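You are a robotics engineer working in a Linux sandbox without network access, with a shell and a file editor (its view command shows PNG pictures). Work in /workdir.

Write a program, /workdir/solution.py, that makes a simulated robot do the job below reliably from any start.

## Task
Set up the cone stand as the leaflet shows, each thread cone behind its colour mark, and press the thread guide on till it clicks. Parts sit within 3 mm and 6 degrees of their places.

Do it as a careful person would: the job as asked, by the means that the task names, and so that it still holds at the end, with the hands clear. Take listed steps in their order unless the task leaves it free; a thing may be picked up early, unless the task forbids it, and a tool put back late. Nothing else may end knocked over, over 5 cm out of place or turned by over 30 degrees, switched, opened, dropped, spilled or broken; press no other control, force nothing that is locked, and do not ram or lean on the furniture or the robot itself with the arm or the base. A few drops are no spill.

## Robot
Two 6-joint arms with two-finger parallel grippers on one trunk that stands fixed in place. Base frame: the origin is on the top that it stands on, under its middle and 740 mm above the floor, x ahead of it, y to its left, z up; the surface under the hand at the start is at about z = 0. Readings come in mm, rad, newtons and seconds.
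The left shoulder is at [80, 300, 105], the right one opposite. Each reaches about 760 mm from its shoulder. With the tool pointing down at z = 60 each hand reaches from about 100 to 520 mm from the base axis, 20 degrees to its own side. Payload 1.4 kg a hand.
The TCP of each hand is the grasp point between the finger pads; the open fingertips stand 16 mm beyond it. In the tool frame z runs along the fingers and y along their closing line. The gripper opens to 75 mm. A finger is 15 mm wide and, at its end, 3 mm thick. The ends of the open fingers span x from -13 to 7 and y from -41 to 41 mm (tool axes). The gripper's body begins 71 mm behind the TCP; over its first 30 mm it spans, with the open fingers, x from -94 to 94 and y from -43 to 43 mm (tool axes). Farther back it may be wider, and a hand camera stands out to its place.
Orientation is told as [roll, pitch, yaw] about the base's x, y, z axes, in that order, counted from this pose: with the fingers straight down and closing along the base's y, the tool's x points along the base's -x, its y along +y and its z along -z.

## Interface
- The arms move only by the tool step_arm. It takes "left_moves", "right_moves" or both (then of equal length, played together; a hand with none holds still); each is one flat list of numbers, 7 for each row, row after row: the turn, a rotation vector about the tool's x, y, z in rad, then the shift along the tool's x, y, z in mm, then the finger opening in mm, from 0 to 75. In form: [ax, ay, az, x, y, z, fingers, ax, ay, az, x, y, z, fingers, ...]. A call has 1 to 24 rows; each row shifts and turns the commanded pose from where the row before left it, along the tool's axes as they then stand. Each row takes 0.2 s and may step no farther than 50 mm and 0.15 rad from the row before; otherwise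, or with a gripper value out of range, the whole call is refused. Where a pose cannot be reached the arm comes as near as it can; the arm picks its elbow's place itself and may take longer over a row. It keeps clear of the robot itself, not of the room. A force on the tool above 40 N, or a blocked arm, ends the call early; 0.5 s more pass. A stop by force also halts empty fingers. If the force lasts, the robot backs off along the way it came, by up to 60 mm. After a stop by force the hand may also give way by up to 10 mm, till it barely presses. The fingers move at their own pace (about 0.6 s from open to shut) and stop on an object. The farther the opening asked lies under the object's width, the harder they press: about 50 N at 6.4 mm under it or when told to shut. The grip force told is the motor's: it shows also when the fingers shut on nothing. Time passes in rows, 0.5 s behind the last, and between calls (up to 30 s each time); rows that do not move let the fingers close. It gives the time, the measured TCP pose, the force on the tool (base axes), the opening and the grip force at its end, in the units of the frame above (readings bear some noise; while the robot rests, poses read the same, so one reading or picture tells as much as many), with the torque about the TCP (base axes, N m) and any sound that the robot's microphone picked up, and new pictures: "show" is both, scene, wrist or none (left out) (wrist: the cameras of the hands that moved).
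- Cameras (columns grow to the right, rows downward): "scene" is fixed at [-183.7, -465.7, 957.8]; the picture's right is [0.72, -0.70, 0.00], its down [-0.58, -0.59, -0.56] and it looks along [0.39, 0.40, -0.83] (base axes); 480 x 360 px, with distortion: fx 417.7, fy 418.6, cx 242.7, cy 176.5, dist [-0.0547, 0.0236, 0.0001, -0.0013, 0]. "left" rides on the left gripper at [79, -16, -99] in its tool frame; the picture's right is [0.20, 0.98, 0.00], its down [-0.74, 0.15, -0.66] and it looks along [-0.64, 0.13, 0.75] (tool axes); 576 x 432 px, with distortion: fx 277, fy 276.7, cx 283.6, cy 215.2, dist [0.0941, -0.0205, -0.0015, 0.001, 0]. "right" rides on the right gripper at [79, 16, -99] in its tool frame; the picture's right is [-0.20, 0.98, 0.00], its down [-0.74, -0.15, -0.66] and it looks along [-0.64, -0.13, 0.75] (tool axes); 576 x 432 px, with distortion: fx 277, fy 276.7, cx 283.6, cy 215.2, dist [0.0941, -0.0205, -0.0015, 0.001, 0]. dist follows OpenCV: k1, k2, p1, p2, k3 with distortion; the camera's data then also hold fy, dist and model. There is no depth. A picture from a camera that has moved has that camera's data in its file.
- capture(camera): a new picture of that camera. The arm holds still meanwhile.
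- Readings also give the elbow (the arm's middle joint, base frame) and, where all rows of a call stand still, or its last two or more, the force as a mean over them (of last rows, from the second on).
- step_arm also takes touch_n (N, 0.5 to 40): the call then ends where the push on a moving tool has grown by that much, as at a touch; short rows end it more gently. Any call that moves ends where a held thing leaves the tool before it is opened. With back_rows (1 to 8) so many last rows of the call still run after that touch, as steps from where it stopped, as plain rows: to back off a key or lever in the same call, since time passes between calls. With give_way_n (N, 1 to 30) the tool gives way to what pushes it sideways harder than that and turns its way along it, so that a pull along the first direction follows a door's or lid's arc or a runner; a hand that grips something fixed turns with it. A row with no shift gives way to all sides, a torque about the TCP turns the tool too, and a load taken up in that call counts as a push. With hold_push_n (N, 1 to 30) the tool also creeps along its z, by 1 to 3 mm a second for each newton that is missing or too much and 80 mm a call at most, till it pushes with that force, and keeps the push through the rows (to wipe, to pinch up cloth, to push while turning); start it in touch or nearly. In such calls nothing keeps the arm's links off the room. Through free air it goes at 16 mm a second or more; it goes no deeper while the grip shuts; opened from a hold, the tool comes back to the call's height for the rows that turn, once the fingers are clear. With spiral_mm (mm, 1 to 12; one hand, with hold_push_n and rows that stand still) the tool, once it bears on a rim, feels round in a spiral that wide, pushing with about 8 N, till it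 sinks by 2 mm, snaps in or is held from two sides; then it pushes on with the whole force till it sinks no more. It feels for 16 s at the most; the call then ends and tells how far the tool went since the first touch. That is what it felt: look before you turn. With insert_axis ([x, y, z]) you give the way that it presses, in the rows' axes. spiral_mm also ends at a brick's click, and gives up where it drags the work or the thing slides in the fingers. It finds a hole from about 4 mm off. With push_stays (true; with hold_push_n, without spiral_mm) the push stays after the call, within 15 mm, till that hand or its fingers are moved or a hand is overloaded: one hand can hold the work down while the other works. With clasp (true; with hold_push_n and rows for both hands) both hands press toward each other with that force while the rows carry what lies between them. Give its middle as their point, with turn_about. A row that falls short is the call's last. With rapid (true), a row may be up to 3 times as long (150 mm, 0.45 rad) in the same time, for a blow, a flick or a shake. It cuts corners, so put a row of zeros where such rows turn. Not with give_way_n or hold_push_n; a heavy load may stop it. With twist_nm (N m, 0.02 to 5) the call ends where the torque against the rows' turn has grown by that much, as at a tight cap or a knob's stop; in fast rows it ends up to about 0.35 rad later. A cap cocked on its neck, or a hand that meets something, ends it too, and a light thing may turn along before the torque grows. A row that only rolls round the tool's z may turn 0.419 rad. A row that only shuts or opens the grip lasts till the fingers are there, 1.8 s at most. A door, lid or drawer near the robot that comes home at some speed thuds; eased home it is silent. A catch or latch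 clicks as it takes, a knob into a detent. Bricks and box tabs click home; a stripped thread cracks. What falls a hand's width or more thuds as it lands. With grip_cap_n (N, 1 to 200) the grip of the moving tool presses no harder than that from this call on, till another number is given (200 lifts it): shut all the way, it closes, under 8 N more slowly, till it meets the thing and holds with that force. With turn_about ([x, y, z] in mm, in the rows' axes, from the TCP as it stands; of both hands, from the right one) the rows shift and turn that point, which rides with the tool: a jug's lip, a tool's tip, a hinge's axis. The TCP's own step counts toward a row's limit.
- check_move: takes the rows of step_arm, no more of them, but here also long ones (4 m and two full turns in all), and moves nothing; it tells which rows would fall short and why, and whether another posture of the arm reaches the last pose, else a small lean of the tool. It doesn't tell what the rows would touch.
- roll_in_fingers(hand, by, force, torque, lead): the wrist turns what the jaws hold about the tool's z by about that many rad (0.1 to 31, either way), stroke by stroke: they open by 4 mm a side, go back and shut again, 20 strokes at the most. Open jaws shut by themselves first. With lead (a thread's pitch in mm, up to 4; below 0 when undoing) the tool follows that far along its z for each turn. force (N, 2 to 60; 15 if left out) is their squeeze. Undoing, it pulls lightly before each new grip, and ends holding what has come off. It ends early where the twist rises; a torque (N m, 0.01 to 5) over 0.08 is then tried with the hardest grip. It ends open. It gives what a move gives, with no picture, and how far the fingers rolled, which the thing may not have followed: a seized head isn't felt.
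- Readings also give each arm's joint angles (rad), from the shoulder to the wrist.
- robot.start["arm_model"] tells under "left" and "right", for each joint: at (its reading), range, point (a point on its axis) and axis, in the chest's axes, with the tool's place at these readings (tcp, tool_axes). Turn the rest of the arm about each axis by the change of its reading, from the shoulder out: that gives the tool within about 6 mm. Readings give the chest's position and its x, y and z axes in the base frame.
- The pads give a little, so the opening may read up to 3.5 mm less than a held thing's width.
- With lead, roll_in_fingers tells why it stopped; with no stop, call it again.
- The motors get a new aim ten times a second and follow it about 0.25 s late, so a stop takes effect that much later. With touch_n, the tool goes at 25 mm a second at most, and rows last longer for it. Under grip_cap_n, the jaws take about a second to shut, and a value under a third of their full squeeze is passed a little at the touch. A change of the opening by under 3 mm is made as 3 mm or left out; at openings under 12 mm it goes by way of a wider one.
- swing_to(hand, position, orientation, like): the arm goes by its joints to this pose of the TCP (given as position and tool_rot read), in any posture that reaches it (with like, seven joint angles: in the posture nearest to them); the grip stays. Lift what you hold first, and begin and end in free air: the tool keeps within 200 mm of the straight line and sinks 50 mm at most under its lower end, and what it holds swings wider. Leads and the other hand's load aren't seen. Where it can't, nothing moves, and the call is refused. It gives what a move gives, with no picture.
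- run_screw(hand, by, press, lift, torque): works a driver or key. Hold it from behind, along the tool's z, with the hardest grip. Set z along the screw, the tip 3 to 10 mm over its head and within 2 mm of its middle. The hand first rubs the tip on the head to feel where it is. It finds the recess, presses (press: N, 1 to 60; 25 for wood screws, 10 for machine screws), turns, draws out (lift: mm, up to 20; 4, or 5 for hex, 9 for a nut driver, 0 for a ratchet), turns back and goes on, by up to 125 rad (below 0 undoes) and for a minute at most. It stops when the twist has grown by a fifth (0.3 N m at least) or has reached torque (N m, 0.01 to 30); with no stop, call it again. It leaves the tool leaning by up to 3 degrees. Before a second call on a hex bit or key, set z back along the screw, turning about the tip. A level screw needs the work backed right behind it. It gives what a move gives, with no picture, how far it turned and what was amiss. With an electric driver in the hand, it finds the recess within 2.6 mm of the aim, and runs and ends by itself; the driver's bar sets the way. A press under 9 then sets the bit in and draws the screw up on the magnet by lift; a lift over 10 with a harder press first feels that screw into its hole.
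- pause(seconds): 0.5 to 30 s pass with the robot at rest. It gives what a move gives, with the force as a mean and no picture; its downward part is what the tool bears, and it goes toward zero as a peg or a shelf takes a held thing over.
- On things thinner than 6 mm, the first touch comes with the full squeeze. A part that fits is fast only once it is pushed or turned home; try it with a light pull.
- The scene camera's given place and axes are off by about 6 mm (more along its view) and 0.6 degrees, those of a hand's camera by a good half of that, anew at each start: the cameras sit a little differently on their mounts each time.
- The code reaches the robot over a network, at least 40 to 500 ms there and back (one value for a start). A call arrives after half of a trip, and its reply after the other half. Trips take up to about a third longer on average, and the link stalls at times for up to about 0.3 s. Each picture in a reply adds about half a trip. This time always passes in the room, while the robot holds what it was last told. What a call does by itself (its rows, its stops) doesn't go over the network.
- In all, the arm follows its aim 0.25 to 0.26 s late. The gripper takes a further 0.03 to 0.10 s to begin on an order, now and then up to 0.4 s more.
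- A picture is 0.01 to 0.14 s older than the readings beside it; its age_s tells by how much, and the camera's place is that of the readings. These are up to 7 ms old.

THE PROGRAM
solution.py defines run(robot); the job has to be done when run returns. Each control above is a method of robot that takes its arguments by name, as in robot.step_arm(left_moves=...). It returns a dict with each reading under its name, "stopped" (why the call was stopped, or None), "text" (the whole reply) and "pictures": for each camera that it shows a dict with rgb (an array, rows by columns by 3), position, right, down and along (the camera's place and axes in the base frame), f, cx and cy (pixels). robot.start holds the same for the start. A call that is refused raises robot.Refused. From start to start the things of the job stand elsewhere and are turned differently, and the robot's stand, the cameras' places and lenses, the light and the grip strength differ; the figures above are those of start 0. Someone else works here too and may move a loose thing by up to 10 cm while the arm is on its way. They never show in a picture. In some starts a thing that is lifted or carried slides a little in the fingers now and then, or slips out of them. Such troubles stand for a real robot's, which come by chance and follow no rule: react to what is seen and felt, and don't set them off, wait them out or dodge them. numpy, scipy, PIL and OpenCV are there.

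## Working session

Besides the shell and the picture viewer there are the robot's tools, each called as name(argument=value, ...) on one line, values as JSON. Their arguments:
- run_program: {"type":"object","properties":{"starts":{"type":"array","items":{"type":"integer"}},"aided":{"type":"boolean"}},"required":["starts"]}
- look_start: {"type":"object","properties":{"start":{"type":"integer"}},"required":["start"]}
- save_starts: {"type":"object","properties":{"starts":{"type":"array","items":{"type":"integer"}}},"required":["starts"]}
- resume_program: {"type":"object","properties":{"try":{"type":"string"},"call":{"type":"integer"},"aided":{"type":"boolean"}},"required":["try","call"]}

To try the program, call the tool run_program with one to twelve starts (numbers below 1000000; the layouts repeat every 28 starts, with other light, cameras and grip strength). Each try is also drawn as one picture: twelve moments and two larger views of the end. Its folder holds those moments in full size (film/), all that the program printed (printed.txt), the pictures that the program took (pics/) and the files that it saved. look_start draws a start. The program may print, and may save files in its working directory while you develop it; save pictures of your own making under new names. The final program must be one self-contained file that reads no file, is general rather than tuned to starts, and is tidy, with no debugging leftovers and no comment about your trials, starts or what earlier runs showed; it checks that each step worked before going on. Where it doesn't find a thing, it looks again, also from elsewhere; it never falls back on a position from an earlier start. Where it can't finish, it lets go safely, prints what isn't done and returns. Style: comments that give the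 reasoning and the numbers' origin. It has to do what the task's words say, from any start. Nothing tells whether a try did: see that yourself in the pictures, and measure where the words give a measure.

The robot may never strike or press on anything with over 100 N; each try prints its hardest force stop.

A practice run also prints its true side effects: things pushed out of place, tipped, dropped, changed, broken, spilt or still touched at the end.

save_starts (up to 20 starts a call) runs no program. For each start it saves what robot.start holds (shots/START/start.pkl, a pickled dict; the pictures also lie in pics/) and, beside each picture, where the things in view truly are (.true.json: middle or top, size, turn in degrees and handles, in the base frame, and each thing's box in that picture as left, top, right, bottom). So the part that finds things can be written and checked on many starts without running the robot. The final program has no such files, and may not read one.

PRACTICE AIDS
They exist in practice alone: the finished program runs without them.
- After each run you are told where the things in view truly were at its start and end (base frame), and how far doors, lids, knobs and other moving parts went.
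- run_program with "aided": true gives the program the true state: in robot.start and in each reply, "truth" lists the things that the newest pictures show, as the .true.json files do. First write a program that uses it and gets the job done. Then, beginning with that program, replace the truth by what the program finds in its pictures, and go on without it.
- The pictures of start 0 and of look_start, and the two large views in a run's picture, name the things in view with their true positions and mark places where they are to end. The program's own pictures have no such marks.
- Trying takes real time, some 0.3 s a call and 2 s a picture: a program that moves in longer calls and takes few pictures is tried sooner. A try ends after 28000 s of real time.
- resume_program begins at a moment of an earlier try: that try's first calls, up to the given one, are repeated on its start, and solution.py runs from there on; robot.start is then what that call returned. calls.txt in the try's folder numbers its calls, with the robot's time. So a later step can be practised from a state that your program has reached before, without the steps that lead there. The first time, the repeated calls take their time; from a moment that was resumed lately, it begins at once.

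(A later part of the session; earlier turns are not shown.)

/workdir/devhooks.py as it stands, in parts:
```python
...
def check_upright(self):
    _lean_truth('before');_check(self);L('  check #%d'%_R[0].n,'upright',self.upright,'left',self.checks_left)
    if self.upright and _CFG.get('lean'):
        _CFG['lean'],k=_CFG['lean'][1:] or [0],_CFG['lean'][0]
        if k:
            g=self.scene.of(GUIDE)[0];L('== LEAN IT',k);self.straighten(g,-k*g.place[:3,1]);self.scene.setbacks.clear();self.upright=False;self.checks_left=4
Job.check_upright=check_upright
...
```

run_program(starts=[297,280,283,287,290,293,305,302,299,303,292,285], aided=true)

```text
start 297: the program ran to its end; ended at 1772 s after 753 calls; force stops 0; side effects: none; picture: runs/040_start297/film.png
truly, at the start (base frame, mm): cone stand base middle [239.0, -170.0, 42.0], turned -85.0 degrees; flat mast middle [375.0, 99.0, 106.0], turned -90.0 degrees; felt pad middle [223.0, 251.0, 19.0], turned -90.0 degrees; cone holder middle [299.0, 175.0, 29.0], turned -90.0 degrees; yellow thread cone middle [372.0, -452.0, 61.0], turned -102.0 degrees; felt pad middle [223.0, 175.0, 19.0], turned -90.0 degrees; cone holder middle [292.0, 69.0, 29.0], turned 166.0 degrees; green thread cone middle [257.0, -525.0, 61.0], turned -102.0 degrees; felt pad middle [223.0, 99.0, 19.0], turned -90.0 degrees; cone holder middle [421.0, 243.0, 26.0], turned -125.0 degrees; red thread cone middle [351.0, -546.0, 61.0], turned -102.0 degrees; felt pad middle [299.0, 251.0, 19.0], turned -90.0 degrees; cone holder middle [400.0, 187.0, 29.0], turned 175.0 degrees; blue thread cone middle [278.0, -431.0, 61.0], turned -102.0 degrees; thread guide middle [353.0, -116.0, 22.0], turned 100.0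 degrees; pad and holder board middle [299.0, 175.0, 17.0], turned -90.0 degrees
truly, at the end (base frame, mm): cone stand base middle [239.0, -170.0, 42.0], turned -85.0 degrees; flat mast middle [239.0, -170.0, 110.0], turned -85.0 degrees; felt pad middle [235.0, -117.0, 16.0], turned -114.0 degrees; yellow thread cone middle [227.0, -40.0, 73.0], turned -24.0 degrees; felt pad middle [244.0, -224.0, 16.0], turned -115.0 degrees; green thread cone middle [235.0, -118.0, 73.0], turned -9.0 degrees; felt pad middle [251.0, -301.0, 16.0], turned -147.0 degrees; red thread cone middle [245.0, -225.0, 73.0], turned -17.0 degrees; felt pad middle [227.0, -39.0, 16.0], turned -132.0 degrees; blue thread cone middle [251.0, -303.0, 73.0], turned -84.0 degrees; thread guide middle [239.0, -170.0, 204.0], turned 95.0 degrees; thread cone board middle [314.0, -488.0, 12.0], turned -102.0 degrees; folded teal t-shirt middle [256.0, 626.0, 30.0], turned -89.0 degrees; folded teal t-shirt middle [262.0, 631.0, 10.0], turned -91.0 degrees; pad and holder board middle [301.0, 176.0, 17.0], turned -90.0 degrees; guide rest middle [373.0, -122.0, 14.0], turned -82.0 degrees
Done.

start 280: the program ran to its end; ended at 1524 s after 705 calls; force stops 0; side effects: none; picture: runs/040_start280/film.png
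truly, at the start (base frame, mm): cone stand base middle [183.0, -70.0, 42.0], turned -91.0 degrees; flat mast middle [319.0, 193.0, 106.0], turned -91.0 degrees; felt pad middle [168.0, 347.0, 19.0], turned -91.0 degrees; cone holder middle [243.0, 270.0, 29.0], turned -91.0 degrees; yellow thread cone middle [282.0, -340.0, 61.0], turned -70.0 degrees; felt pad middle [167.0, 271.0, 19.0], turned -91.0 degrees; cone holder middle [273.0, 202.0, 29.0], turned -118.0 degrees; green thread cone middle [225.0, -463.0, 61.0], turned -70.0 degrees; felt pad middle [167.0, 195.0, 19.0], turned -91.0 degrees; cone holder middle [369.0, 348.0, 26.0], turned -47.0 degrees; red thread cone middle [315.0, -430.0, 61.0], turned -70.0 degrees; felt pad middle [244.0, 346.0, 19.0], turned -91.0 degrees; cone holder middle [367.0, 283.0, 26.0], turned -97.0 degrees; blue thread cone middle [192.0, -373.0, 61.0], turned -70.0 degrees; thread guide middle [285.0, -15.0, 22.0], turned 83.0 degrees; pad and holder board middle [243.0, 270.0, 17.0], turned -91.0 degrees
truly, at the end (base frame, mm): cone stand base middle [183.0, -70.0, 42.0], turned -91.0 degrees; flat mast middle [183.0, -70.0, 110.0], turned -91.0 degrees; yellow thread cone middle [187.0, 63.0, 73.0], turned 21.0 degrees; felt pad middle [185.0, 62.0, 16.0], turned -166.0 degrees; green thread cone middle [185.0, -16.0, 73.0], turned 34.0 degrees; felt pad middle [181.0, -202.0, 16.0], turned 165.0 degrees; red thread cone middle [183.0, -125.0, 73.0], turned 20.0 degrees; felt pad middle [182.0, -124.0, 16.0], turned 180.0 degrees; blue thread cone middle [182.0, -201.0, 73.0], turned 10.0 degrees; thread guide middle [183.0, -70.0, 204.0], turned 89.0 degrees; thread cone board middle [254.0, -402.0, 12.0],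 turned -70.0 degrees; pad and holder board middle [243.0, 270.0, 17.0], turned -91.0 degrees; folded teal t-shirt middle [206.0, 726.0, 30.0], turned -89.0 degrees; folded teal t-shirt middle [212.0, 731.0, 10.0], turned -91.0 degrees
Done.

start 283: the program ran to its end; ended at 1847 s after 743 calls; force stops 0; side effects: none; picture: runs/040_start283/film.png
truly, at the start (base frame, mm): cone stand base middle [285.0, -120.0, 42.0], turned -85.0 degrees; flat mast middle [412.0, 147.0, 106.0], turned -90.0 degrees; felt pad middle [261.0, 300.0, 19.0], turned -90.0 degrees; cone holder middle [334.0, 201.0, 29.0], turned 92.0 degrees; yellow thread cone middle [431.0, -419.0, 61.0], turned -102.0 degrees; felt pad middle [261.0, 224.0, 19.0], turned -90.0 degrees; cone holder middle [336.0, 148.0, 29.0], turned -90.0 degrees; green thread cone middle [316.0, -492.0, 61.0], turned -102.0 degrees; felt pad middle [260.0, 148.0, 19.0], turned -90.0 degrees; cone holder middle [441.0, 328.0, 29.0], turned 139.0 degrees; red thread cone middle [410.0, -512.0, 61.0], turned -102.0 degrees; felt pad middle [337.0, 300.0, 19.0], turned -90.0 degrees; cone holder middle [436.0, 187.0, 29.0], turned 169.0 degrees; blue thread cone middle [337.0, -398.0, 61.0], turned -102.0 degrees; thread cone board middle [373.0, -455.0, 12.0], turned -102.0 degrees; pad and holder board middle [337.0, 224.0, 17.0], turned -90.0 degrees
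truly, at the end (base frame, mm): cone stand base middle [285.0, -120.0, 42.0], turned -85.0 degrees; flat mast middle [285.0, -120.0, 110.0], turned -85.0 degrees; felt pad middle [298.0, -251.0, 16.0], turned 170.0 degrees; yellow thread cone middle [274.0, 11.0, 73.0], turned -28.0 degrees; felt pad middle [290.0, -174.0, 16.0], turned -116.0 degrees; green thread cone middle [282.0, -67.0, 73.0], turned -13.0 degrees; felt pad middle [281.0, -66.0, 16.0], turned -115.0 degrees; red thread cone middle [291.0, -175.0, 73.0], turned -36.0 degrees; felt pad middle [274.0, 12.0, 16.0], turned -146.0 degrees; blue thread cone middle [299.0, -250.0, 73.0], turned -75.0 degrees; thread guide middle [285.0, -120.0, 204.0], turned -85.0 degrees; thread cone board middle [373.0, -455.0, 12.0], turned -102.0 degrees; folded teal t-shirt middle [306.0, 676.0, 30.0], turned -89.0 degrees; folded teal t-shirt middle [312.0, 681.0, 10.0], turned -91.0 degrees; pad and holder board middle [337.0, 224.0, 17.0], turned -90.0 degrees
Done.

start 287: the program ran to its end; ended at 1793 s after 768 calls; force stops 0; side effects: none; picture: runs/040_start287/film.png
truly, at the start (base frame, mm): cone stand base middle [287.0, -188.0, 42.0], turned -96.0 degrees; flat mast middle [406.0, 50.0, 106.0], turned -91.0 degrees; felt pad middle [257.0, 204.0, 19.0], turned -91.0 degrees; cone holder middle [332.0, 127.0, 29.0], turned -91.0 degrees; yellow thread cone middle [391.0, -518.0, 61.0], turned -103.0 degrees; felt pad middle [256.0, 128.0, 19.0], turned -91.0 degrees; cone holder middle [330.0, 51.0, 29.0], turned -91.0 degrees; green thread cone middle [277.0, -591.0, 61.0], turned -103.0 degrees; felt pad middle [254.0, 52.0, 19.0], turned -91.0 degrees; cone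 holder middle [462.0, 223.0, 25.0], turned -64.0 degrees; red thread cone middle [370.0, -612.0, 61.0], turned -103.0 degrees; felt pad middle [333.0, 203.0, 19.0], turned -91.0 degrees; cone holder middle [385.0, 98.0, 29.0], turned -164.0 degrees; blue thread cone middle [298.0, -497.0, 61.0], turned -103.0 degrees; thread guide middle [434.0, -195.0, 20.0], turned -113.0 degrees; guide rest middle [420.0, -250.0, 14.0], turned -99.0 degrees
truly, at the end (base frame, mm): cone stand base middle [287.0, -188.0, 42.0], turned -96.0 degrees; flat mast middle [287.0, -188.0, 110.0], turned -96.0 degrees; felt pad middle [292.0, -134.0, 16.0], turned -109.0 degrees; yellow thread cone middle [300.0, -56.0, 73.0], turned -25.0 degrees; felt pad middle [282.0, -241.0, 16.0], turned -110.0 degrees; green thread cone middle [294.0, -133.0, 73.0], turned -13.0 degrees; felt pad middle [274.0, -319.0, 16.0], turned -171.0 degrees; red thread cone middle [283.0, -240.0, 73.0], turned -42.0 degrees; felt pad middle [300.0, -56.0, 16.0], turned -127.0 degrees; cone holder middle [293.0, -134.0, 41.0], turned -156.0 degrees; blue thread cone middle [276.0, -319.0, 73.0], turned 170.0 degrees; thread guide middle [287.0, -188.0, 204.0], turned -95.0 degrees; folded teal t-shirt middle [306.0, 576.0, 30.0], turned -89.0 degrees; thread cone board middle [334.0, -554.0, 12.0], turned -103.0 degrees; folded teal t-shirt middle [312.0, 581.0, 10.0], turned -91.0 degrees; guide rest middle [420.0, -250.0, 14.0], turned -99.0 degrees
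Done.

start 290: the program ran to its end; ended at 1783 s after 734 calls; force stops 0; side effects: none; picture: runs/040_start290/film.png
truly, at the start (base frame, mm): cone stand base middle [307.0, -148.0, 42.0], turned 85.0 degrees; flat mast middle [421.0, 111.0, 106.0], turned -84.0 degrees; felt pad middle [254.0, 247.0, 19.0], turned -84.0 degrees; cone holder middle [337.0, 179.0, 29.0], turned -84.0 degrees; yellow thread cone middle [403.0, -455.0, 61.0], turned -81.0 degrees; cone holder middle [345.0, 103.0, 29.0], turned -84.0 degrees; green thread cone middle [323.0, -565.0, 61.0], turned -81.0 degrees; felt pad middle [270.0, 95.0, 19.0], turned -84.0 degrees; cone holder middle [458.0, 272.0, 25.0], turned -15.0 degrees; red thread cone middle [418.0, -550.0, 61.0], turned -81.0 degrees; felt pad middle [329.0, 255.0, 19.0], turned -84.0 degrees; cone holder middle [465.0, 179.0, 25.0], turned 59.0 degrees; blue thread cone middle [308.0, -470.0, 61.0], turned -81.0 degrees; thread guide middle [434.0, -176.0, 22.0], turned 90.0 degrees; pad and holder board middle [337.0, 179.0, 17.0], turned -84.0 degrees; guide rest middle [414.0, -150.0, 14.0], turned -90.0 degrees
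truly, at the end (base frame, mm): cone stand base middle [307.0, -148.0, 42.0], turned 85.0 degrees; flat mast middle [307.0, -148.0, 110.0], turned -95.0 degrees; felt pad middle [295.0, -279.0, 16.0], turned -167.0 degrees; yellow thread cone middle [296.0, -279.0, 73.0], turned -48.0 degrees; felt pad middle [302.0, -202.0, 16.0], turned -161.0 degrees; green thread cone middle [302.0, -200.0, 73.0], turned -9.0 degrees; felt pad middle [312.0, -94.0, 16.0], turned -110.0 degrees; red thread cone middle [313.0, -93.0, 73.0], turned -2.0 degrees; felt pad middle [319.0, -16.0, 16.0], turned -124.0 degrees; blue thread cone middle [320.0, -17.0, 73.0], turned 4.0 degrees; thread guide middle [307.0, -148.0, 204.0], turned 84.0 degrees; thread cone board middle [363.0, -510.0, 12.0], turned -81.0 degrees; folded teal t-shirt middle [306.0, 626.0, 30.0], turned -89.0 degrees; folded teal t-shirt middle [312.0, 631.0, 10.0], turned -91.0 degrees; pad and holder board middle [335.0, 179.0, 17.0], turned -83.0 degrees; guide rest middle [414.0, -150.0, 14.0], turned -90.0 degrees
Done.

start 293: the program ran to its end; ended at 1632 s after 710 calls; force stops 0; side effects: none; picture: runs/040_start293/film.png
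truly, at the start (base frame, mm): cone stand base middle [230.0, -203.0, 42.0], turned -94.0 degrees; flat mast middle [374.0, 60.0, 106.0], turned -88.0 degrees; felt pad middle [216.0, 206.0, 19.0], turned -88.0 degrees; cone holder middle [422.0, 69.0, 26.0], turned 11.0 degrees; yellow thread cone middle [327.0, -473.0, 61.0], turned -100.0 degrees; felt pad middle [219.0, 130.0, 19.0], turned -88.0 degrees; cone holder middle [326.0, 40.0, 29.0], turned -171.0 degrees; green thread cone middle [217.0, -552.0, 61.0], turned -100.0 degrees; felt pad middle [222.0, 55.0, 19.0], turned -88.0 degrees; cone holder middle [368.0, 212.0, 29.0], turned -88.0 degrees; felt pad middle [292.0, 209.0, 19.0], turned -88.0 degrees; cone holder middle [419.0, 136.0, 26.0], turned 168.0 degrees; blue thread cone middle [233.0, -457.0, 61.0], turned -100.0 degrees; thread guide middle [380.0, -169.0, 22.0], turned -87.0 degrees; cone stand leaflet middle [552.0, -217.0, 133.0], turned -88.0 degrees; guide rest middle [380.0, -169.0, 14.0], turned -87.0 degrees
truly, at the end (base frame, mm): cone stand base middle [230.0, -203.0, 42.0], turned -94.0 degrees; flat mast middle [229.0, -203.0, 110.0], turned -94.0 degrees; felt pad middle [221.0, -334.0, 16.0], turned -124.0 degrees; yellow thread cone middle [240.0, -72.0, 73.0], turned -13.0 degrees; felt pad middle [226.0, -257.0, 16.0], turned 160.0 degrees; green thread cone middle [234.0, -150.0, 73.0], turned 4.0 degrees; felt pad middle [233.0, -149.0, 16.0], turned -123.0 degrees; red thread cone middle [226.0, -257.0, 73.0], turned -52.0 degrees; felt pad middle [238.0, -71.0, 16.0], turned -144.0 degrees; blue thread cone middle [222.0, -335.0, 73.0], turned -92.0 degrees; thread guide middle [229.0, -203.0, 204.0], turned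 -94.0 degrees; thread cone board middle [272.0, -513.0, 12.0], turned -100.0 degrees; guide rest middle [378.0, -170.0, 14.0], turned -86.0 degrees; pad and holder board middle [295.0, 133.0, 17.0], turned -88.0 degrees; cone stand leaflet middle [552.0, -217.0, 133.0], turned -88.0 degrees
Done.

start 305: the program ran to its end; ended at 1628 s after 756 calls; force stops 0; side effects: none; picture: runs/040_start305/film.png
truly, at the start (base frame, mm): cone stand base middle [292.0, -38.0, 42.0], turned -100.0 degrees; flat mast middle [402.0, 200.0, 106.0], turned -93.0 degrees; felt pad middle [259.0, 360.0, 19.0], turned -93.0 degrees; cone holder middle [331.0, 280.0, 29.0], turned -93.0 degrees; yellow thread cone middle [377.0, -348.0, 61.0], turned -77.0 degrees; felt pad middle [255.0, 284.0, 19.0], turned -93.0 degrees; cone holder middle [362.0, 217.0, 29.0], turned 71.0 degrees; green thread cone middle [306.0, -463.0, 61.0], turned -77.0 degrees; felt pad middle [251.0, 208.0, 19.0], turned -93.0 degrees; cone holder middle [463.0, 348.0, 25.0], turned 53.0 degrees; red thread cone middle [399.0, -441.0, 61.0], turned -77.0 degrees; felt pad middle [335.0, 356.0, 19.0], turned -93.0 degrees; cone holder middle [426.0, 283.0, 29.0], turned 78.0 degrees; blue thread cone middle [284.0, -370.0, 61.0], turned -77.0 degrees; thread guide middle [430.0, -102.0, 22.0], turned -92.0 degrees; pad and holder board middle [331.0, 280.0, 17.0], turned -93.0 degrees
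truly, at the end (base frame, mm): cone stand base middle [292.0, -38.0, 42.0], turned -100.0 degrees; flat mast middle [291.0, -38.0, 110.0], turned -100.0 degrees; felt pad middle [301.0, 15.0, 16.0], turned 170.0 degrees; yellow thread cone middle [316.0, 93.0, 73.0], turned -7.0 degrees; felt pad middle [282.0, -91.0, 16.0], turned -175.0 degrees; green thread cone middle [302.0, 15.0, 73.0], turned 4.0 degrees; felt pad middle [268.0, -168.0, 16.0], turned -145.0 degrees; red thread cone middle [282.0, -89.0, 73.0], turned -4.0 degrees; felt pad middle [315.0, 92.0, 16.0], turned -145.0 degrees; blue thread cone middle [269.0, -166.0, 73.0], turned -23.0 degrees; thread guide middle [292.0, -38.0, 204.0], turned -100.0 degrees; thread cone board middle [342.0, -405.0, 12.0], turned -77.0 degrees; pad and holder board middle [330.0, 280.0, 17.0], turned -93.0 degrees
Done.

start 302: the program ran to its end; ended at 1627 s after 688 calls; force stops 0; side effects: none; picture: runs/040_start302/film.png
truly, at the start (base frame, mm): cone stand base middle [295.0, -183.0, 42.0], turned -84.0 degrees; flat mast middle [408.0, 51.0, 106.0], turned -90.0 degrees; felt pad middle [255.0, 202.0, 19.0], turned -90.0 degrees; cone holder middle [332.0, 126.0, 29.0], turned -90.0 degrees; yellow thread cone middle [380.0, -510.0, 61.0], turned -95.0 degrees; felt pad middle [256.0, 126.0, 19.0], turned -90.0 degrees; cone holder middle [419.0, 101.0, 29.0], turned -178.0 degrees; green thread cone middle [275.0, -597.0, 61.0], turned -95.0 degrees; felt pad middle [256.0, 50.0, 19.0], turned -90.0 degrees; cone holder middle [399.0, 231.0, 29.0], turned -119.0 degrees; red thread cone middle [371.0, -606.0, 61.0], turned -95.0 degrees; felt pad middle [331.0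, 202.0, 19.0], turned -90.0 degrees; cone holder middle [460.0, 4.0, 25.0], turned 180.0 degrees; blue thread cone middle [284.0, -502.0, 61.0], turned -95.0 degrees; thread guide middle [438.0, -172.0, 22.0], turned -97.0 degrees; guide rest middle [436.0, -197.0, 14.0], turned -92.0 degrees
truly, at the end (base frame, mm): cone stand base middle [295.0, -183.0, 42.0], turned -84.0 degrees; flat mast middle [295.0, -183.0, 110.0], turned -84.0 degrees; felt pad middle [307.0, -314.0, 16.0], turned -159.0 degrees; yellow thread cone middle [283.0, -53.0, 73.0], turned -7.0 degrees; felt pad middle [300.0, -237.0, 16.0], turned -130.0 degrees; green thread cone middle [291.0, -130.0, 73.0], turned -2.0 degrees; felt pad middle [290.0, -129.0, 16.0], turned -99.0 degrees; red thread cone middle [301.0, -236.0, 73.0], turned -30.0 degrees; felt pad middle [282.0, -51.0, 16.0], turned -131.0 degrees; blue thread cone middle [309.0, -314.0, 73.0], turned -67.0 degrees; thread guide middle [295.0, -183.0, 204.0], turned -85.0 degrees; folded teal t-shirt middle [306.0, 576.0, 30.0], turned -89.0 degrees; folded teal t-shirt middle [312.0, 581.0, 10.0], turned -91.0 degrees; thread cone board middle [327.0, -554.0, 12.0], turned -95.0 degrees; pad and holder board middle [332.0, 127.0, 17.0], turned -90.0 degrees; guide rest middle [436.0, -197.0, 14.0], turned -92.0 degrees
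Done.

start 299: the program ran to its end; ended at 1628 s after 711 calls; force stops 0; side effects: none; picture: runs/040_start299/film.png
truly, at the start (base frame, mm): cone stand base middle [297.0, -166.0, 42.0], turned -84.0 degrees; flat mast middle [425.0, 99.0, 106.0], turned -90.0 degrees; felt pad middle [273.0, 251.0, 19.0], turned -90.0 degrees; cone holder middle [389.0, 46.0, 25.0], turned -28.0 degrees; yellow thread cone middle [376.0, -443.0, 61.0], turned -103.0 degrees; felt pad middle [273.0, 175.0, 19.0], turned -90.0 degrees; cone holder middle [361.0, 116.0, 29.0], turned 135.0 degrees; green thread cone middle [261.0, -515.0, 61.0], turned -103.0 degrees; felt pad middle [273.0, 99.0, 19.0], turned -90.0 degrees; cone holder middle [437.0, 303.0, 25.0], turned -169.0 degrees; red thread cone middle [355.0, -537.0, 61.0], turned -103.0 degrees; felt pad middle [349.0, 251.0, 19.0], turned -90.0 degrees; cone holder middle [444.0, 195.0, 29.0], turned -34.0 degrees; blue thread cone middle [283.0, -422.0, 61.0], turned -103.0 degrees; thread guide middle [434.0, -176.0, 22.0], turned -92.0 degrees; pad and holder board middle [349.0, 175.0, 17.0], turned -90.0 degrees
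truly, at the end (base frame, mm): cone stand base middle [297.0, -166.0, 42.0], turned -84.0 degrees; flat mast middle [297.0, -167.0, 110.0], turned -84.0 degrees; felt pad middle [292.0, -113.0, 16.0], turned -160.0 degrees; yellow thread cone middle [283.0, -34.0, 73.0], turned -31.0 degrees; felt pad middle [310.0, -298.0, 16.0], turned -144.0 degrees; green thread cone middle [292.0, -113.0, 73.0], turned -20.0 degrees; felt pad middle [302.0, -220.0, 16.0], turned -114.0 degrees; red thread cone middle [303.0, -219.0, 73.0], turned -50.0 degrees; felt pad middle [284.0, -35.0, 16.0], turned -159.0 degrees; blue thread cone middle [311.0, -298.0, 73.0], turned -75.0 degrees; thread guide middle [297.0, -167.0, 204.0], turned -85.0 degrees; thread cone board middle [319.0, -479.0, 12.0], turned -103.0 degrees; folded teal t-shirt middle [306.0, 626.0, 30.0], turned -89.0 degrees; folded teal t-shirt middle [312.0, 631.0, 10.0], turned -91.0 degrees; pad and holder board middle [349.0, 177.0, 17.0], turned -90.0 degrees; guide rest middle [431.0, -176.0, 14.0], turned -92.0 degrees
Done.

start 303: the program ran to its end; ended at 1771 s after 729 calls; force stops 0; side effects: none; picture: runs/040_start303/film.png
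truly, at the start (base frame, mm): cone stand base middle [238.0, -191.0, 42.0], turned -82.0 degrees; flat mast middle [375.0, 49.0, 106.0], turned -90.0 degrees; felt pad middle [223.0, 201.0, 19.0], turned -90.0 degrees; cone holder middle [322.0, 119.0, 29.0], turned -159.0 degrees; yellow thread cone middle [318.0, -473.0, 61.0], turned -64.0 degrees; felt pad middle [223.0, 125.0, 19.0], turned -90.0 degrees; cone holder middle [393.0, -4.0, 25.0], turned -128.0 degrees; green thread cone middle [274.0, -601.0, 61.0], turned -64.0 degrees; felt pad middle [223.0, 49.0, 19.0], turned -90.0 degrees; cone holder middle [406.0, 214.0, 29.0], turned 7.0 degrees; cone holder middle [378.0, 94.0, 29.0], turned 96.0 degrees; blue thread cone middle [232.0, -515.0, 61.0], turned -64.0 degrees; thread guide middle [380.0, -228.0, 22.0], turned -93.0 degrees; guide rest middle [380.0, -228.0, 14.0], turned -93.0 degrees; cone stand leaflet middle [538.0, -260.0, 133.0], turned -90.0 degrees; pad and holder board middle [299.0, 125.0, 17.0], turned -90.0 degrees
truly, at the end (base frame, mm): cone stand base middle [238.0, -191.0, 42.0], turned -82.0 degrees; flat mast middle [238.0, -191.0, 110.0], turned -82.0 degrees; felt pad middle [230.0, -137.0, 16.0], turned -96.0 degrees; yellow thread cone middle [220.0, -59.0, 73.0], turned 24.0 degrees; felt pad middle [247.0, -245.0, 16.0], turned -108.0 degrees; green thread cone middle [230.0, -138.0, 73.0], turned 29.0 degrees; felt pad middle [258.0, -321.0, 16.0], turned 173.0 degrees; red thread cone middle [246.0, -244.0, 73.0], turned -20.0 degrees; felt pad middle [219.0, -60.0, 16.0], turned -127.0 degrees; blue thread cone middle [259.0, -323.0, 73.0], turned -26.0 degrees; thread guide middle [238.0, -191.0, 204.0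], turned -81.0 degrees; folded teal t-shirt middle [256.0, 576.0, 30.0], turned -89.0 degrees; thread cone board middle [296.0, -537.0, 12.0], turned -64.0 degrees; folded teal t-shirt middle [262.0, 581.0, 10.0], turned -91.0 degrees; guide rest middle [376.0, -228.0, 14.0], turned -93.0 degrees; pad and holder board middle [298.0, 125.0, 17.0], turned -90.0 degrees
Done.

start 292: the program ran to its end; ended at 1743 s after 719 calls; force stops 0; side effects: none; picture: runs/040_start292/film.png
truly, at the start (base frame, mm): cone stand base middle [309.0, -200.0, 42.0], turned -91.0 degrees; flat mast middle [425.0, 49.0, 106.0], turned -90.0 degrees; felt pad middle [273.0, 201.0, 19.0], turned -90.0 degrees; cone holder middle [349.0, 125.0, 29.0], turned -90.0 degrees; yellow thread cone middle [401.0, -464.0, 61.0], turned -81.0 degrees; felt pad middle [273.0, 125.0, 19.0], turned -90.0 degrees; cone holder middle [366.0, 2.0, 26.0], turned -56.0 degrees; green thread cone middle [321.0, -574.0, 61.0], turned -81.0 degrees; felt pad middle [273.0, 49.0, 19.0], turned -90.0 degrees; cone holder middle [575.0, 141.0, 21.0], turned 129.0 degrees; red thread cone middle [416.0, -559.0, 61.0], turned -81.0 degrees; felt pad middle [349.0, 201.0, 19.0], turned -90.0 degrees; cone holder middle [444.0, -3.0, 25.0], turned -33.0 degrees; blue thread cone middle [306.0, -479.0, 61.0], turned -81.0 degrees; thread guide middle [413.0, -207.0, 22.0], turned -91.0 degrees; guide rest middle [413.0, -207.0, 14.0], turned -91.0 degrees
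truly, at the end (base frame, mm): cone stand base middle [309.0, -200.0, 42.0], turned -91.0 degrees; flat mast middle [309.0, -200.0, 110.0], turned -91.0 degrees; felt pad middle [309.0, -146.0, 16.0], turned -135.0 degrees; yellow thread cone middle [312.0, -68.0, 73.0], turned -10.0 degrees; felt pad middle [308.0, -332.0, 16.0], turned -150.0 degrees; green thread cone middle [311.0, -146.0, 73.0], turned -10.0 degrees; felt pad middle [308.0, -254.0, 16.0], turned -106.0 degrees; red thread cone middle [310.0, -253.0, 73.0], turned -39.0 degrees; felt pad middle [310.0, -67.0, 16.0], turned -121.0 degrees; blue thread cone middle [309.0, -331.0, 73.0], turned -50.0 degrees; thread guide middle [309.0, -200.0, 204.0], turned -91.0 degrees; folded teal t-shirt middle [306.0, 576.0, 30.0], turned -89.0 degrees; folded teal t-shirt middle [312.0, 581.0, 10.0], turned -91.0 degrees; thread cone board middle [361.0, -519.0, 12.0], turned -81.0 degrees; guide rest middle [410.0, -208.0, 14.0], turned -91.0 degrees; pad and holder board middle [348.0, 126.0, 17.0], turned -90.0 degrees
Done.

start 285: the program ran to its end; ended at 1524 s after 703 calls; force stops 0; side effects: none; picture: runs/040_start285/film.png
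truly, at the start (base frame, mm): cone stand base middle [287.0, -84.0, 42.0], turned -94.0 degrees; flat mast middle [425.0, 149.0, 106.0], turned -90.0 degrees; felt pad middle [273.0, 301.0, 19.0], turned -90.0 degrees; cone holder middle [349.0, 225.0, 29.0], turned -90.0 degrees; yellow thread cone middle [409.0, -386.0, 61.0], turned -114.0 degrees; felt pad middle [273.0, 225.0, 19.0], turned -90.0 degrees; cone holder middle [349.0, 149.0, 29.0], turned -90.0 degrees; green thread cone middle [283.0, -435.0, 61.0], turned -114.0 degrees; cone holder middle [458.0, 352.0, 25.0], turned -96.0 degrees; red thread cone middle [370.0, -474.0, 61.0], turned -114.0 degrees; felt pad middle [349.0, 301.0, 19.0], turned -90.0 degrees; cone holder middle [403.0, 195.0, 29.0], turned 87.0 degrees; blue thread cone middle [321.0, -347.0, 61.0], turned -114.0 degrees; thread guide middle [403.0, -81.0, 22.0], turned -82.0 degrees; pad and holder board middle [349.0, 225.0, 17.0], turned -90.0 degrees; thread cone board middle [346.0, -411.0, 12.0], turned -114.0 degrees
truly, at the end (base frame, mm): cone stand base middle [287.0, -84.0, 42.0], turned -94.0 degrees; flat mast middle [287.0, -84.0, 110.0], turned -94.0 degrees; yellow thread cone middle [298.0, 48.0, 73.0], turned -46.0 degrees; felt pad middle [284.0, -138.0, 16.0], turned -154.0 degrees; green thread cone middle [292.0, -31.0, 73.0], turned -31.0 degrees; felt pad middle [278.0, -216.0, 16.0], turned -124.0 degrees; red thread cone middle [285.0, -139.0, 73.0], turned -48.0 degrees; blue thread cone middle [280.0, -216.0, 73.0], turned -72.0 degrees; thread guide middle [287.0, -84.0, 204.0], turned -94.0 degrees; thread cone board middle [346.0, -411.0, 12.0], turned -114.0 degrees; folded teal t-shirt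 middle [306.0, 676.0, 30.0], turned -89.0 degrees; folded teal t-shirt middle [312.0, 681.0, 10.0], turned -91.0 degrees; pad and holder board middle [349.0, 226.0, 17.0], turned -90.0 degrees
Done.
```

```bash
cd /workdir; for r in runs/040_start*; do echo "${r#runs/}"; sed -n '/press #/,$p' $r/dev.log | grep -E "TRUTH|rel |LEAN|!!|appr" | sed -E 's/.*TRUTH before (y [-0-9.]+).*/  T \1/; s/.*(v[0-9]) base.*(s[0-9.]+ n[0-9]+) \|.*(s[0-9.]+ n[0-9]+) rel (\[[^]]*\]).*/M \4/; s/== LEAN IT/\n     LEAN/; s/  appr #[0-9]+ short ([0-9.]+) miss (\[[^]]*\]).*/a\1/' | tr '\n' ' ' | sed 's/  */ /g; s/LEAN/\n    LEAN/g'; echo; done; grep -h '!!' runs/040_start*/dev.log | grep -v Done | cut -c1-150
```

```text
040_start280
 T y 0.0 M [ 0.4 -0.3 189.9] 
    LEAN 4.5 a0.0 T y 0.0 M [ -0.2 -2.2 191.5] 
    LEAN -4.5 a0.0 T y 0.0 M [ 0.5 -0.2 190.1] 
    LEAN 4.5 a0.0 T y 0.0 M [ -0.4 -0.7 190.1] !! #705 Done. 
040_start283
 T y 0.0 M [ 0.1 -1.8 191.4] 
    LEAN 4.5 a0.0 T y 0.0 M [ -0.7 -0.6 191.3] 
    LEAN -4.5 a0.0 T y 0.0 M [ 0.5 -0.9 190.6] 
    LEAN 4.5 a0.0 T y 0.0 M [ -0.6 -0.6 189.8] !! #743 Done. 
040_start285
 T y 0.0 M [ -0.4 -0.3 189.9] 
    LEAN 4.5 a0.0 T y 0.0 M [ -0.3 -0.8 190.8] 
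    LEAN -4.5 a0.0 T y 0.0 M [ -0.8 0.4 190.2] 
    LEAN 4.5 a0.0 T y 0.0 M [ -0.9 -0.2 190. ] !! #703 Done. 
040_start287
 T y 0.0 M [ 0. -2. 191.1] 
    LEAN 4.5 a0.0 T y 0.0 M [ -0. 1.2 190.9] 
    LEAN -4.5 a0.0 T y 0.0 M [ -0.2 -0.7 190.2] 
    LEAN 4.5 a0.0 T y 0.0 M [ 0.3 -1. 190.3] !! #768 Done. 
040_start290
 T y 0.0 M [ -0.7 1.6 191.9] 
    LEAN 4.5 a0.0 T y 4.0 M [ 0.1 4.5 191.2] a0.0 T y 0.0 M [ -1.3 0.3 190.6] 
    LEAN -4.5 a0.0 T y 0.0 M [ -0.7 1.6 190.5] 
    LEAN 4.5 a0.0 T y 0.0 M [ -0.2 0.2 189.3] !! #734 Done. 
040_start292
 T y 0.0 M [ 0.2 -0.4 190.1] 
    LEAN 4.5 a0.0 T y 0.0 M [ -0.1 -0.8 190. ] 
    LEAN -4.5 a0.0 T y 0.0 M [ -0.4 -0.7 191.3] 
    LEAN 4.5 a0.0 T y 0.0 M [ 1. -0.6 191.2] !! #719 Done. 
040_start293
 T y -1.0 M [ -0.5 -0.5 189.6] 
    LEAN 4.5 a0.0 T y -1.0 M [ 0.1 -0.3 191.1] 
    LEAN -4.5 a0.0 T y 0.0 M [ -2. -3.2 192. ] a0.0 T y 0.0 M [ 0.2 -0.3 190.4] 
    LEAN 4.5 a0.0 T y -1.0 M [ 0.2 -0.6 190.5] !! #710 Done. 
040_start297
 T y 3.0 M [ -1.3 3.6 191.6] a0.0 T y 0.0 M [ -0.7 0.1 189.9] 
    LEAN 4.5 a0.0 T y 0.0 M [ -0.7 -0.8 192.2] 
    LEAN -4.5 a0.0 T y 0.0 M [ -2.7 0.8 190.9] 
    LEAN 4.5 a0.0 T y 0.0 M [ 0.5 0.3 191.5] !! #753 Done. 
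040_start299
 T y -1.1 M [ -0.3 0.2 190.4] 
    LEAN 4.5 a0.0 T y -0.1 M [ 0.2 -0.6 190.8] 
    LEAN -4.5 a0.0 T y -0.1 M [ 0.5 -0.6 190.5] 
    LEAN 4.5 a0.0 T y -0.1 M [ 0.1 -1.8 191.6] !! #711 Done. 
040_start302
 T y 0.0 M [ -0. -2.7 192.1] 
    LEAN 4.5 a0.0 T y 0.0 M [ 0.1 -0.5 190.5] 
    LEAN -4.5 a0.0 T y 0.0 M [ -1.1 -0.2 191.3] 
    LEAN 4.5 a0.0 T y 0.0 M [ 0.2 -0.2 190.6] !! #688 Done. 
040_start303
 T y 0.0 M [ -0.1 -0.7 190.1] 
    LEAN 4.5 a0.0 T y 3.0 M [ -0.9 2.6 190.4] a0.0 T y 0.0 M [ 0.7 -2.1 191.6] 
    LEAN -4.5 a0.0 T y 0.0 M [ -0.2 0.6 190.5] 
    LEAN 4.5 a0.0 T y 0.0 M [ 0.1 -0.3 190.3] !! #729 Done. 
040_start305
 T y -1.0 M [ -1.6 4. 189. ] a0.0 T y 0.0 M [ 0.1 -1.3 190.8] 
    LEAN 4.5 a0.0 T y -1.0 M [ 0.8 -1.9 191.8] 
    LEAN -4.5 a0.0 T y 0.0 M [ 0.4 -0.6 190. ] 
    LEAN 4.5 a0.0 T y 0.0 M [ -0.6 -0.2 190.4] !! #756 Done. 
!! #140 Setback: the fingers did not shut on the felt pad
!! #324 Setback: the cone holder is not where it was
!! #470 Setback: the right arm stopped in row 8 (right hand): the held thing left the tool; the commanded pose is now the measured one
!! #490 Setback: the fingers met something before the blue thread cone
!! #510 Setback: the fingers met something before the blue thread cone
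!! #535 Setback: the fingers met something before the blue thread cone
!! #116 Setback: the felt pad is not where it was
!! #364 Setback: the cone holder is not on its pad
!! #451 Setback: the right arm stopped in row 7 (right hand): the held thing left the tool; the commanded pose is now the measured one
!! #602 Setback: the thread guide does not go on
```

```bash
cd /workdir && for s in 305 293 302 287; do sed -n '/press #/,$p' runs/040_start$s/dev.log | grep "rel " | cut -c1-170; echo; done; cat ovm.py
```

```text
  see #663 v2 base d[-3.2  0.3 -0.1] 0.6deg s0.90 n521 | guide d[ 1.6 -0.8 -1.1] 5.4deg s0.63 n146 rel [ -1.6   4.  189. ] [0.1 5.1] 
  see #684 v2 base d[ 0.4 -0.3  0.4] 0.1deg s0.93 n441 | guide d[-1.  -0.   1.1] 5.2deg s0.60 n160 rel [  0.1  -1.3 190.8] [0.5 5.2] 
  see #705 v2 base d[ 1.4 -0.5 -0.5] 0.3deg s0.96 n544 | guide d[-0.7  0.1  1.3] 4.4deg s0.85 n222 rel [  0.8  -1.9 191.8] [0.1 4.5] 
  see #727 v2 base d[-2.6 -0.6 -0.1] 0.1deg s0.93 n478 | guide d[-3.3 -1.2 -0.1] 7.3deg s0.63 n193 rel [  0.4  -0.6 190. ] [0.7 7.2] 
  see #750 v2 base d[1.4 0.3 0.4] 0.3deg s0.94 n573 | guide d[ 1.1 -0.2  0.8] 2.3deg s0.77 n204 rel [ -0.6  -0.2 190.4] [0.3 2.2] 

  see #610 v2 base d[1.3 0.  1. ] 0.5deg s0.92 n393 | guide d[-0.4  0.6  0.5] 0.9deg s0.63 n142 rel [ -0.5  -0.5 189.6] [0.6 0. ] 
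  see #634 v2 base d[-0.5 -0.5 -1.5] 0.3deg s0.91 n397 | guide d[-0.5  0.2 -0.3] 1.2deg s0.80 n207 rel [  0.1  -0.3 191.1] [-0.2  1. ] 
  see #657 v2 base d[-0.3  0.   0.4] 0.2deg s0.93 n573 | guide d[-2.5  2.5  2.4] 8.2deg s0.57 n139 rel [ -2.   -3.2 192. ] [-2.9  4.7] 
  see #680 v2 base d[-0.6 -0.2  0.5] 0.2deg s0.95 n514 | guide d[-0.3 -0.1  0.9] 1.8deg s0.68 n204 rel [  0.2  -0.3 190.4] [1.2 1.1] 
  see #704 v2 base d[-2.2  0.3 -0.3] 0.2deg s0.90 n417 | guide d[-2.8 -0.   0.2] 0.5deg s0.67 n174 rel [  0.2  -0.6 190.5] [-0.1 -0.1] 

  see #613 v2 base d[-1.  -0.2 -0.7] 0.3deg s0.93 n501 | guide d[-2.8 -0.3  1.4] 3.9deg s0.67 n179 rel [ -0.   -2.7 192.1] [0.1 3.6] 
  see #636 v2 base d[ 1.3 -0.2  0. ] 0.2deg s0.95 n455 | guide d[ 0.7 -0.6  0.5] 1.5deg s0.67 n166 rel [  0.1  -0.5 190.5] [-0.6  0.6] 
  see #659 v2 base d[-1.1 -0.2  0.1] 0.2deg s0.92 n461 | guide d[-1.7  1.4  1.4] 1.1deg s0.75 n204 rel [ -1.1  -0.2 191.3] [ 0.2 -0. ] 
  see #682 v2 base d[-1.5 -0.2  0.2] 0.2deg s0.92 n499 | guide d[-0.9 -0.7  0.8] 1.9deg s0.76 n204 rel [  0.2  -0.2 190.6] [1.4 0.5] 

  see #688 v2 base d[-0.  -0.4 -1.4] 0.1deg s0.91 n429 | guide d[-1.6 -0.5 -0.4] 2.7deg s0.73 n157 rel [  0.   -2.  191.1] [-0.2  2.5] 
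  see #715 v2 base d[0.3 0.  0.6] 0.2deg s0.96 n619 | guide d[2.1 0.  1.6] 3.9deg s0.78 n156 rel [ -0.    1.2 190.9] [ 0.2 -4. ] 
  see #737 v2 base d[-0.5  1.2  1. ] 0.2deg s0.95 n340 | guide d[-1.4  1.8  1.2] 1.4deg s0.74 n140 rel [ -0.2  -0.7 190.2] [0.9 1.1] 
  see #762 v2 base d[ 0.6 -0.  -1.2] 0.2deg s0.95 n482 | guide d[-0.3 -0.4 -0.9] 2.9deg s0.85 n239 rel [  0.3  -1.  190.3] [-0.7  2.8] 

import cv2,numpy as np,sys,glob
# ovm.py cols scale RUN:N[:view[:x0,y0,x1,y1]] ...
import pickle
def picfile(run,n):
    d=glob.glob('runs/%s'%run)[0];f=open(d+'/calls.pkl','rb');cs=[]
    try:
        while 1: cs.append(pickle.load(f))
    except EOFError: pass
    fs=sorted(glob.glob(d+'/pics/*.png'),key=lambda f:int(f.split('/')[-1].split('_')[0]));m={}
    for c in ('left','right'):
        for k,f in zip([k for k,_,_,r in cs if c in r['pictures']],[f for f in fs if f.endswith(c+'.png')]): m[k]=f
    return m[max(k for k in m if k<=n)]
ims=[]
for a in sys.argv[3:]:
    p=a.split(':');f=glob.glob('runs/%s/ov/%03d_*'%(p[0],int(p[1])));v=int(p[2]) if len(p)>2 else 0
    if f: im=cv2.imread(f[0])[:,1152*v:1152*(v+1)]
    else: im=cv2.resize(cv2.imread(picfile(p[0],int(p[1])))[::-1,::-1],None,fx=2,fy=2)
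    if len(p)>3: x0,y0,x1,y1=[int(float(c)*s) for c,s in zip(p[3].split(','),(1152,864,1152,864))];im=im[y0:y1,x0:x1]
    k=float(sys.argv[2])*1152/im.shape[1];im=cv2.resize(im,None,fx=k,fy=k,interpolation=cv2.INTER_AREA);cv2.putText(im,a[4:22],(4,16),0,.5,(0,255,255),1);ims.append(im)
h=max(i.shape[0] for i in ims);w=max(i.shape[1] for i in ims);c=int(sys.argv[1]);W=np.zeros((h*((len(ims)+c-1)//c),w*c,3),np.uint8)
for j,i in enumerate(ims): W[j//c*h:j//c*h+i.shape[0],j%c*w:j%c*w+i.shape[1]]=i
cv2.imwrite('v/a.png',W)
```

```bash
cd /workdir && python3 ovm.py 2 0.7 040_start305:663:0 040_start305:663:1 040_start293:657:0 040_start293:657:1 040_start302:613:0 040_start302:613:1
```

```text
(no output)
```

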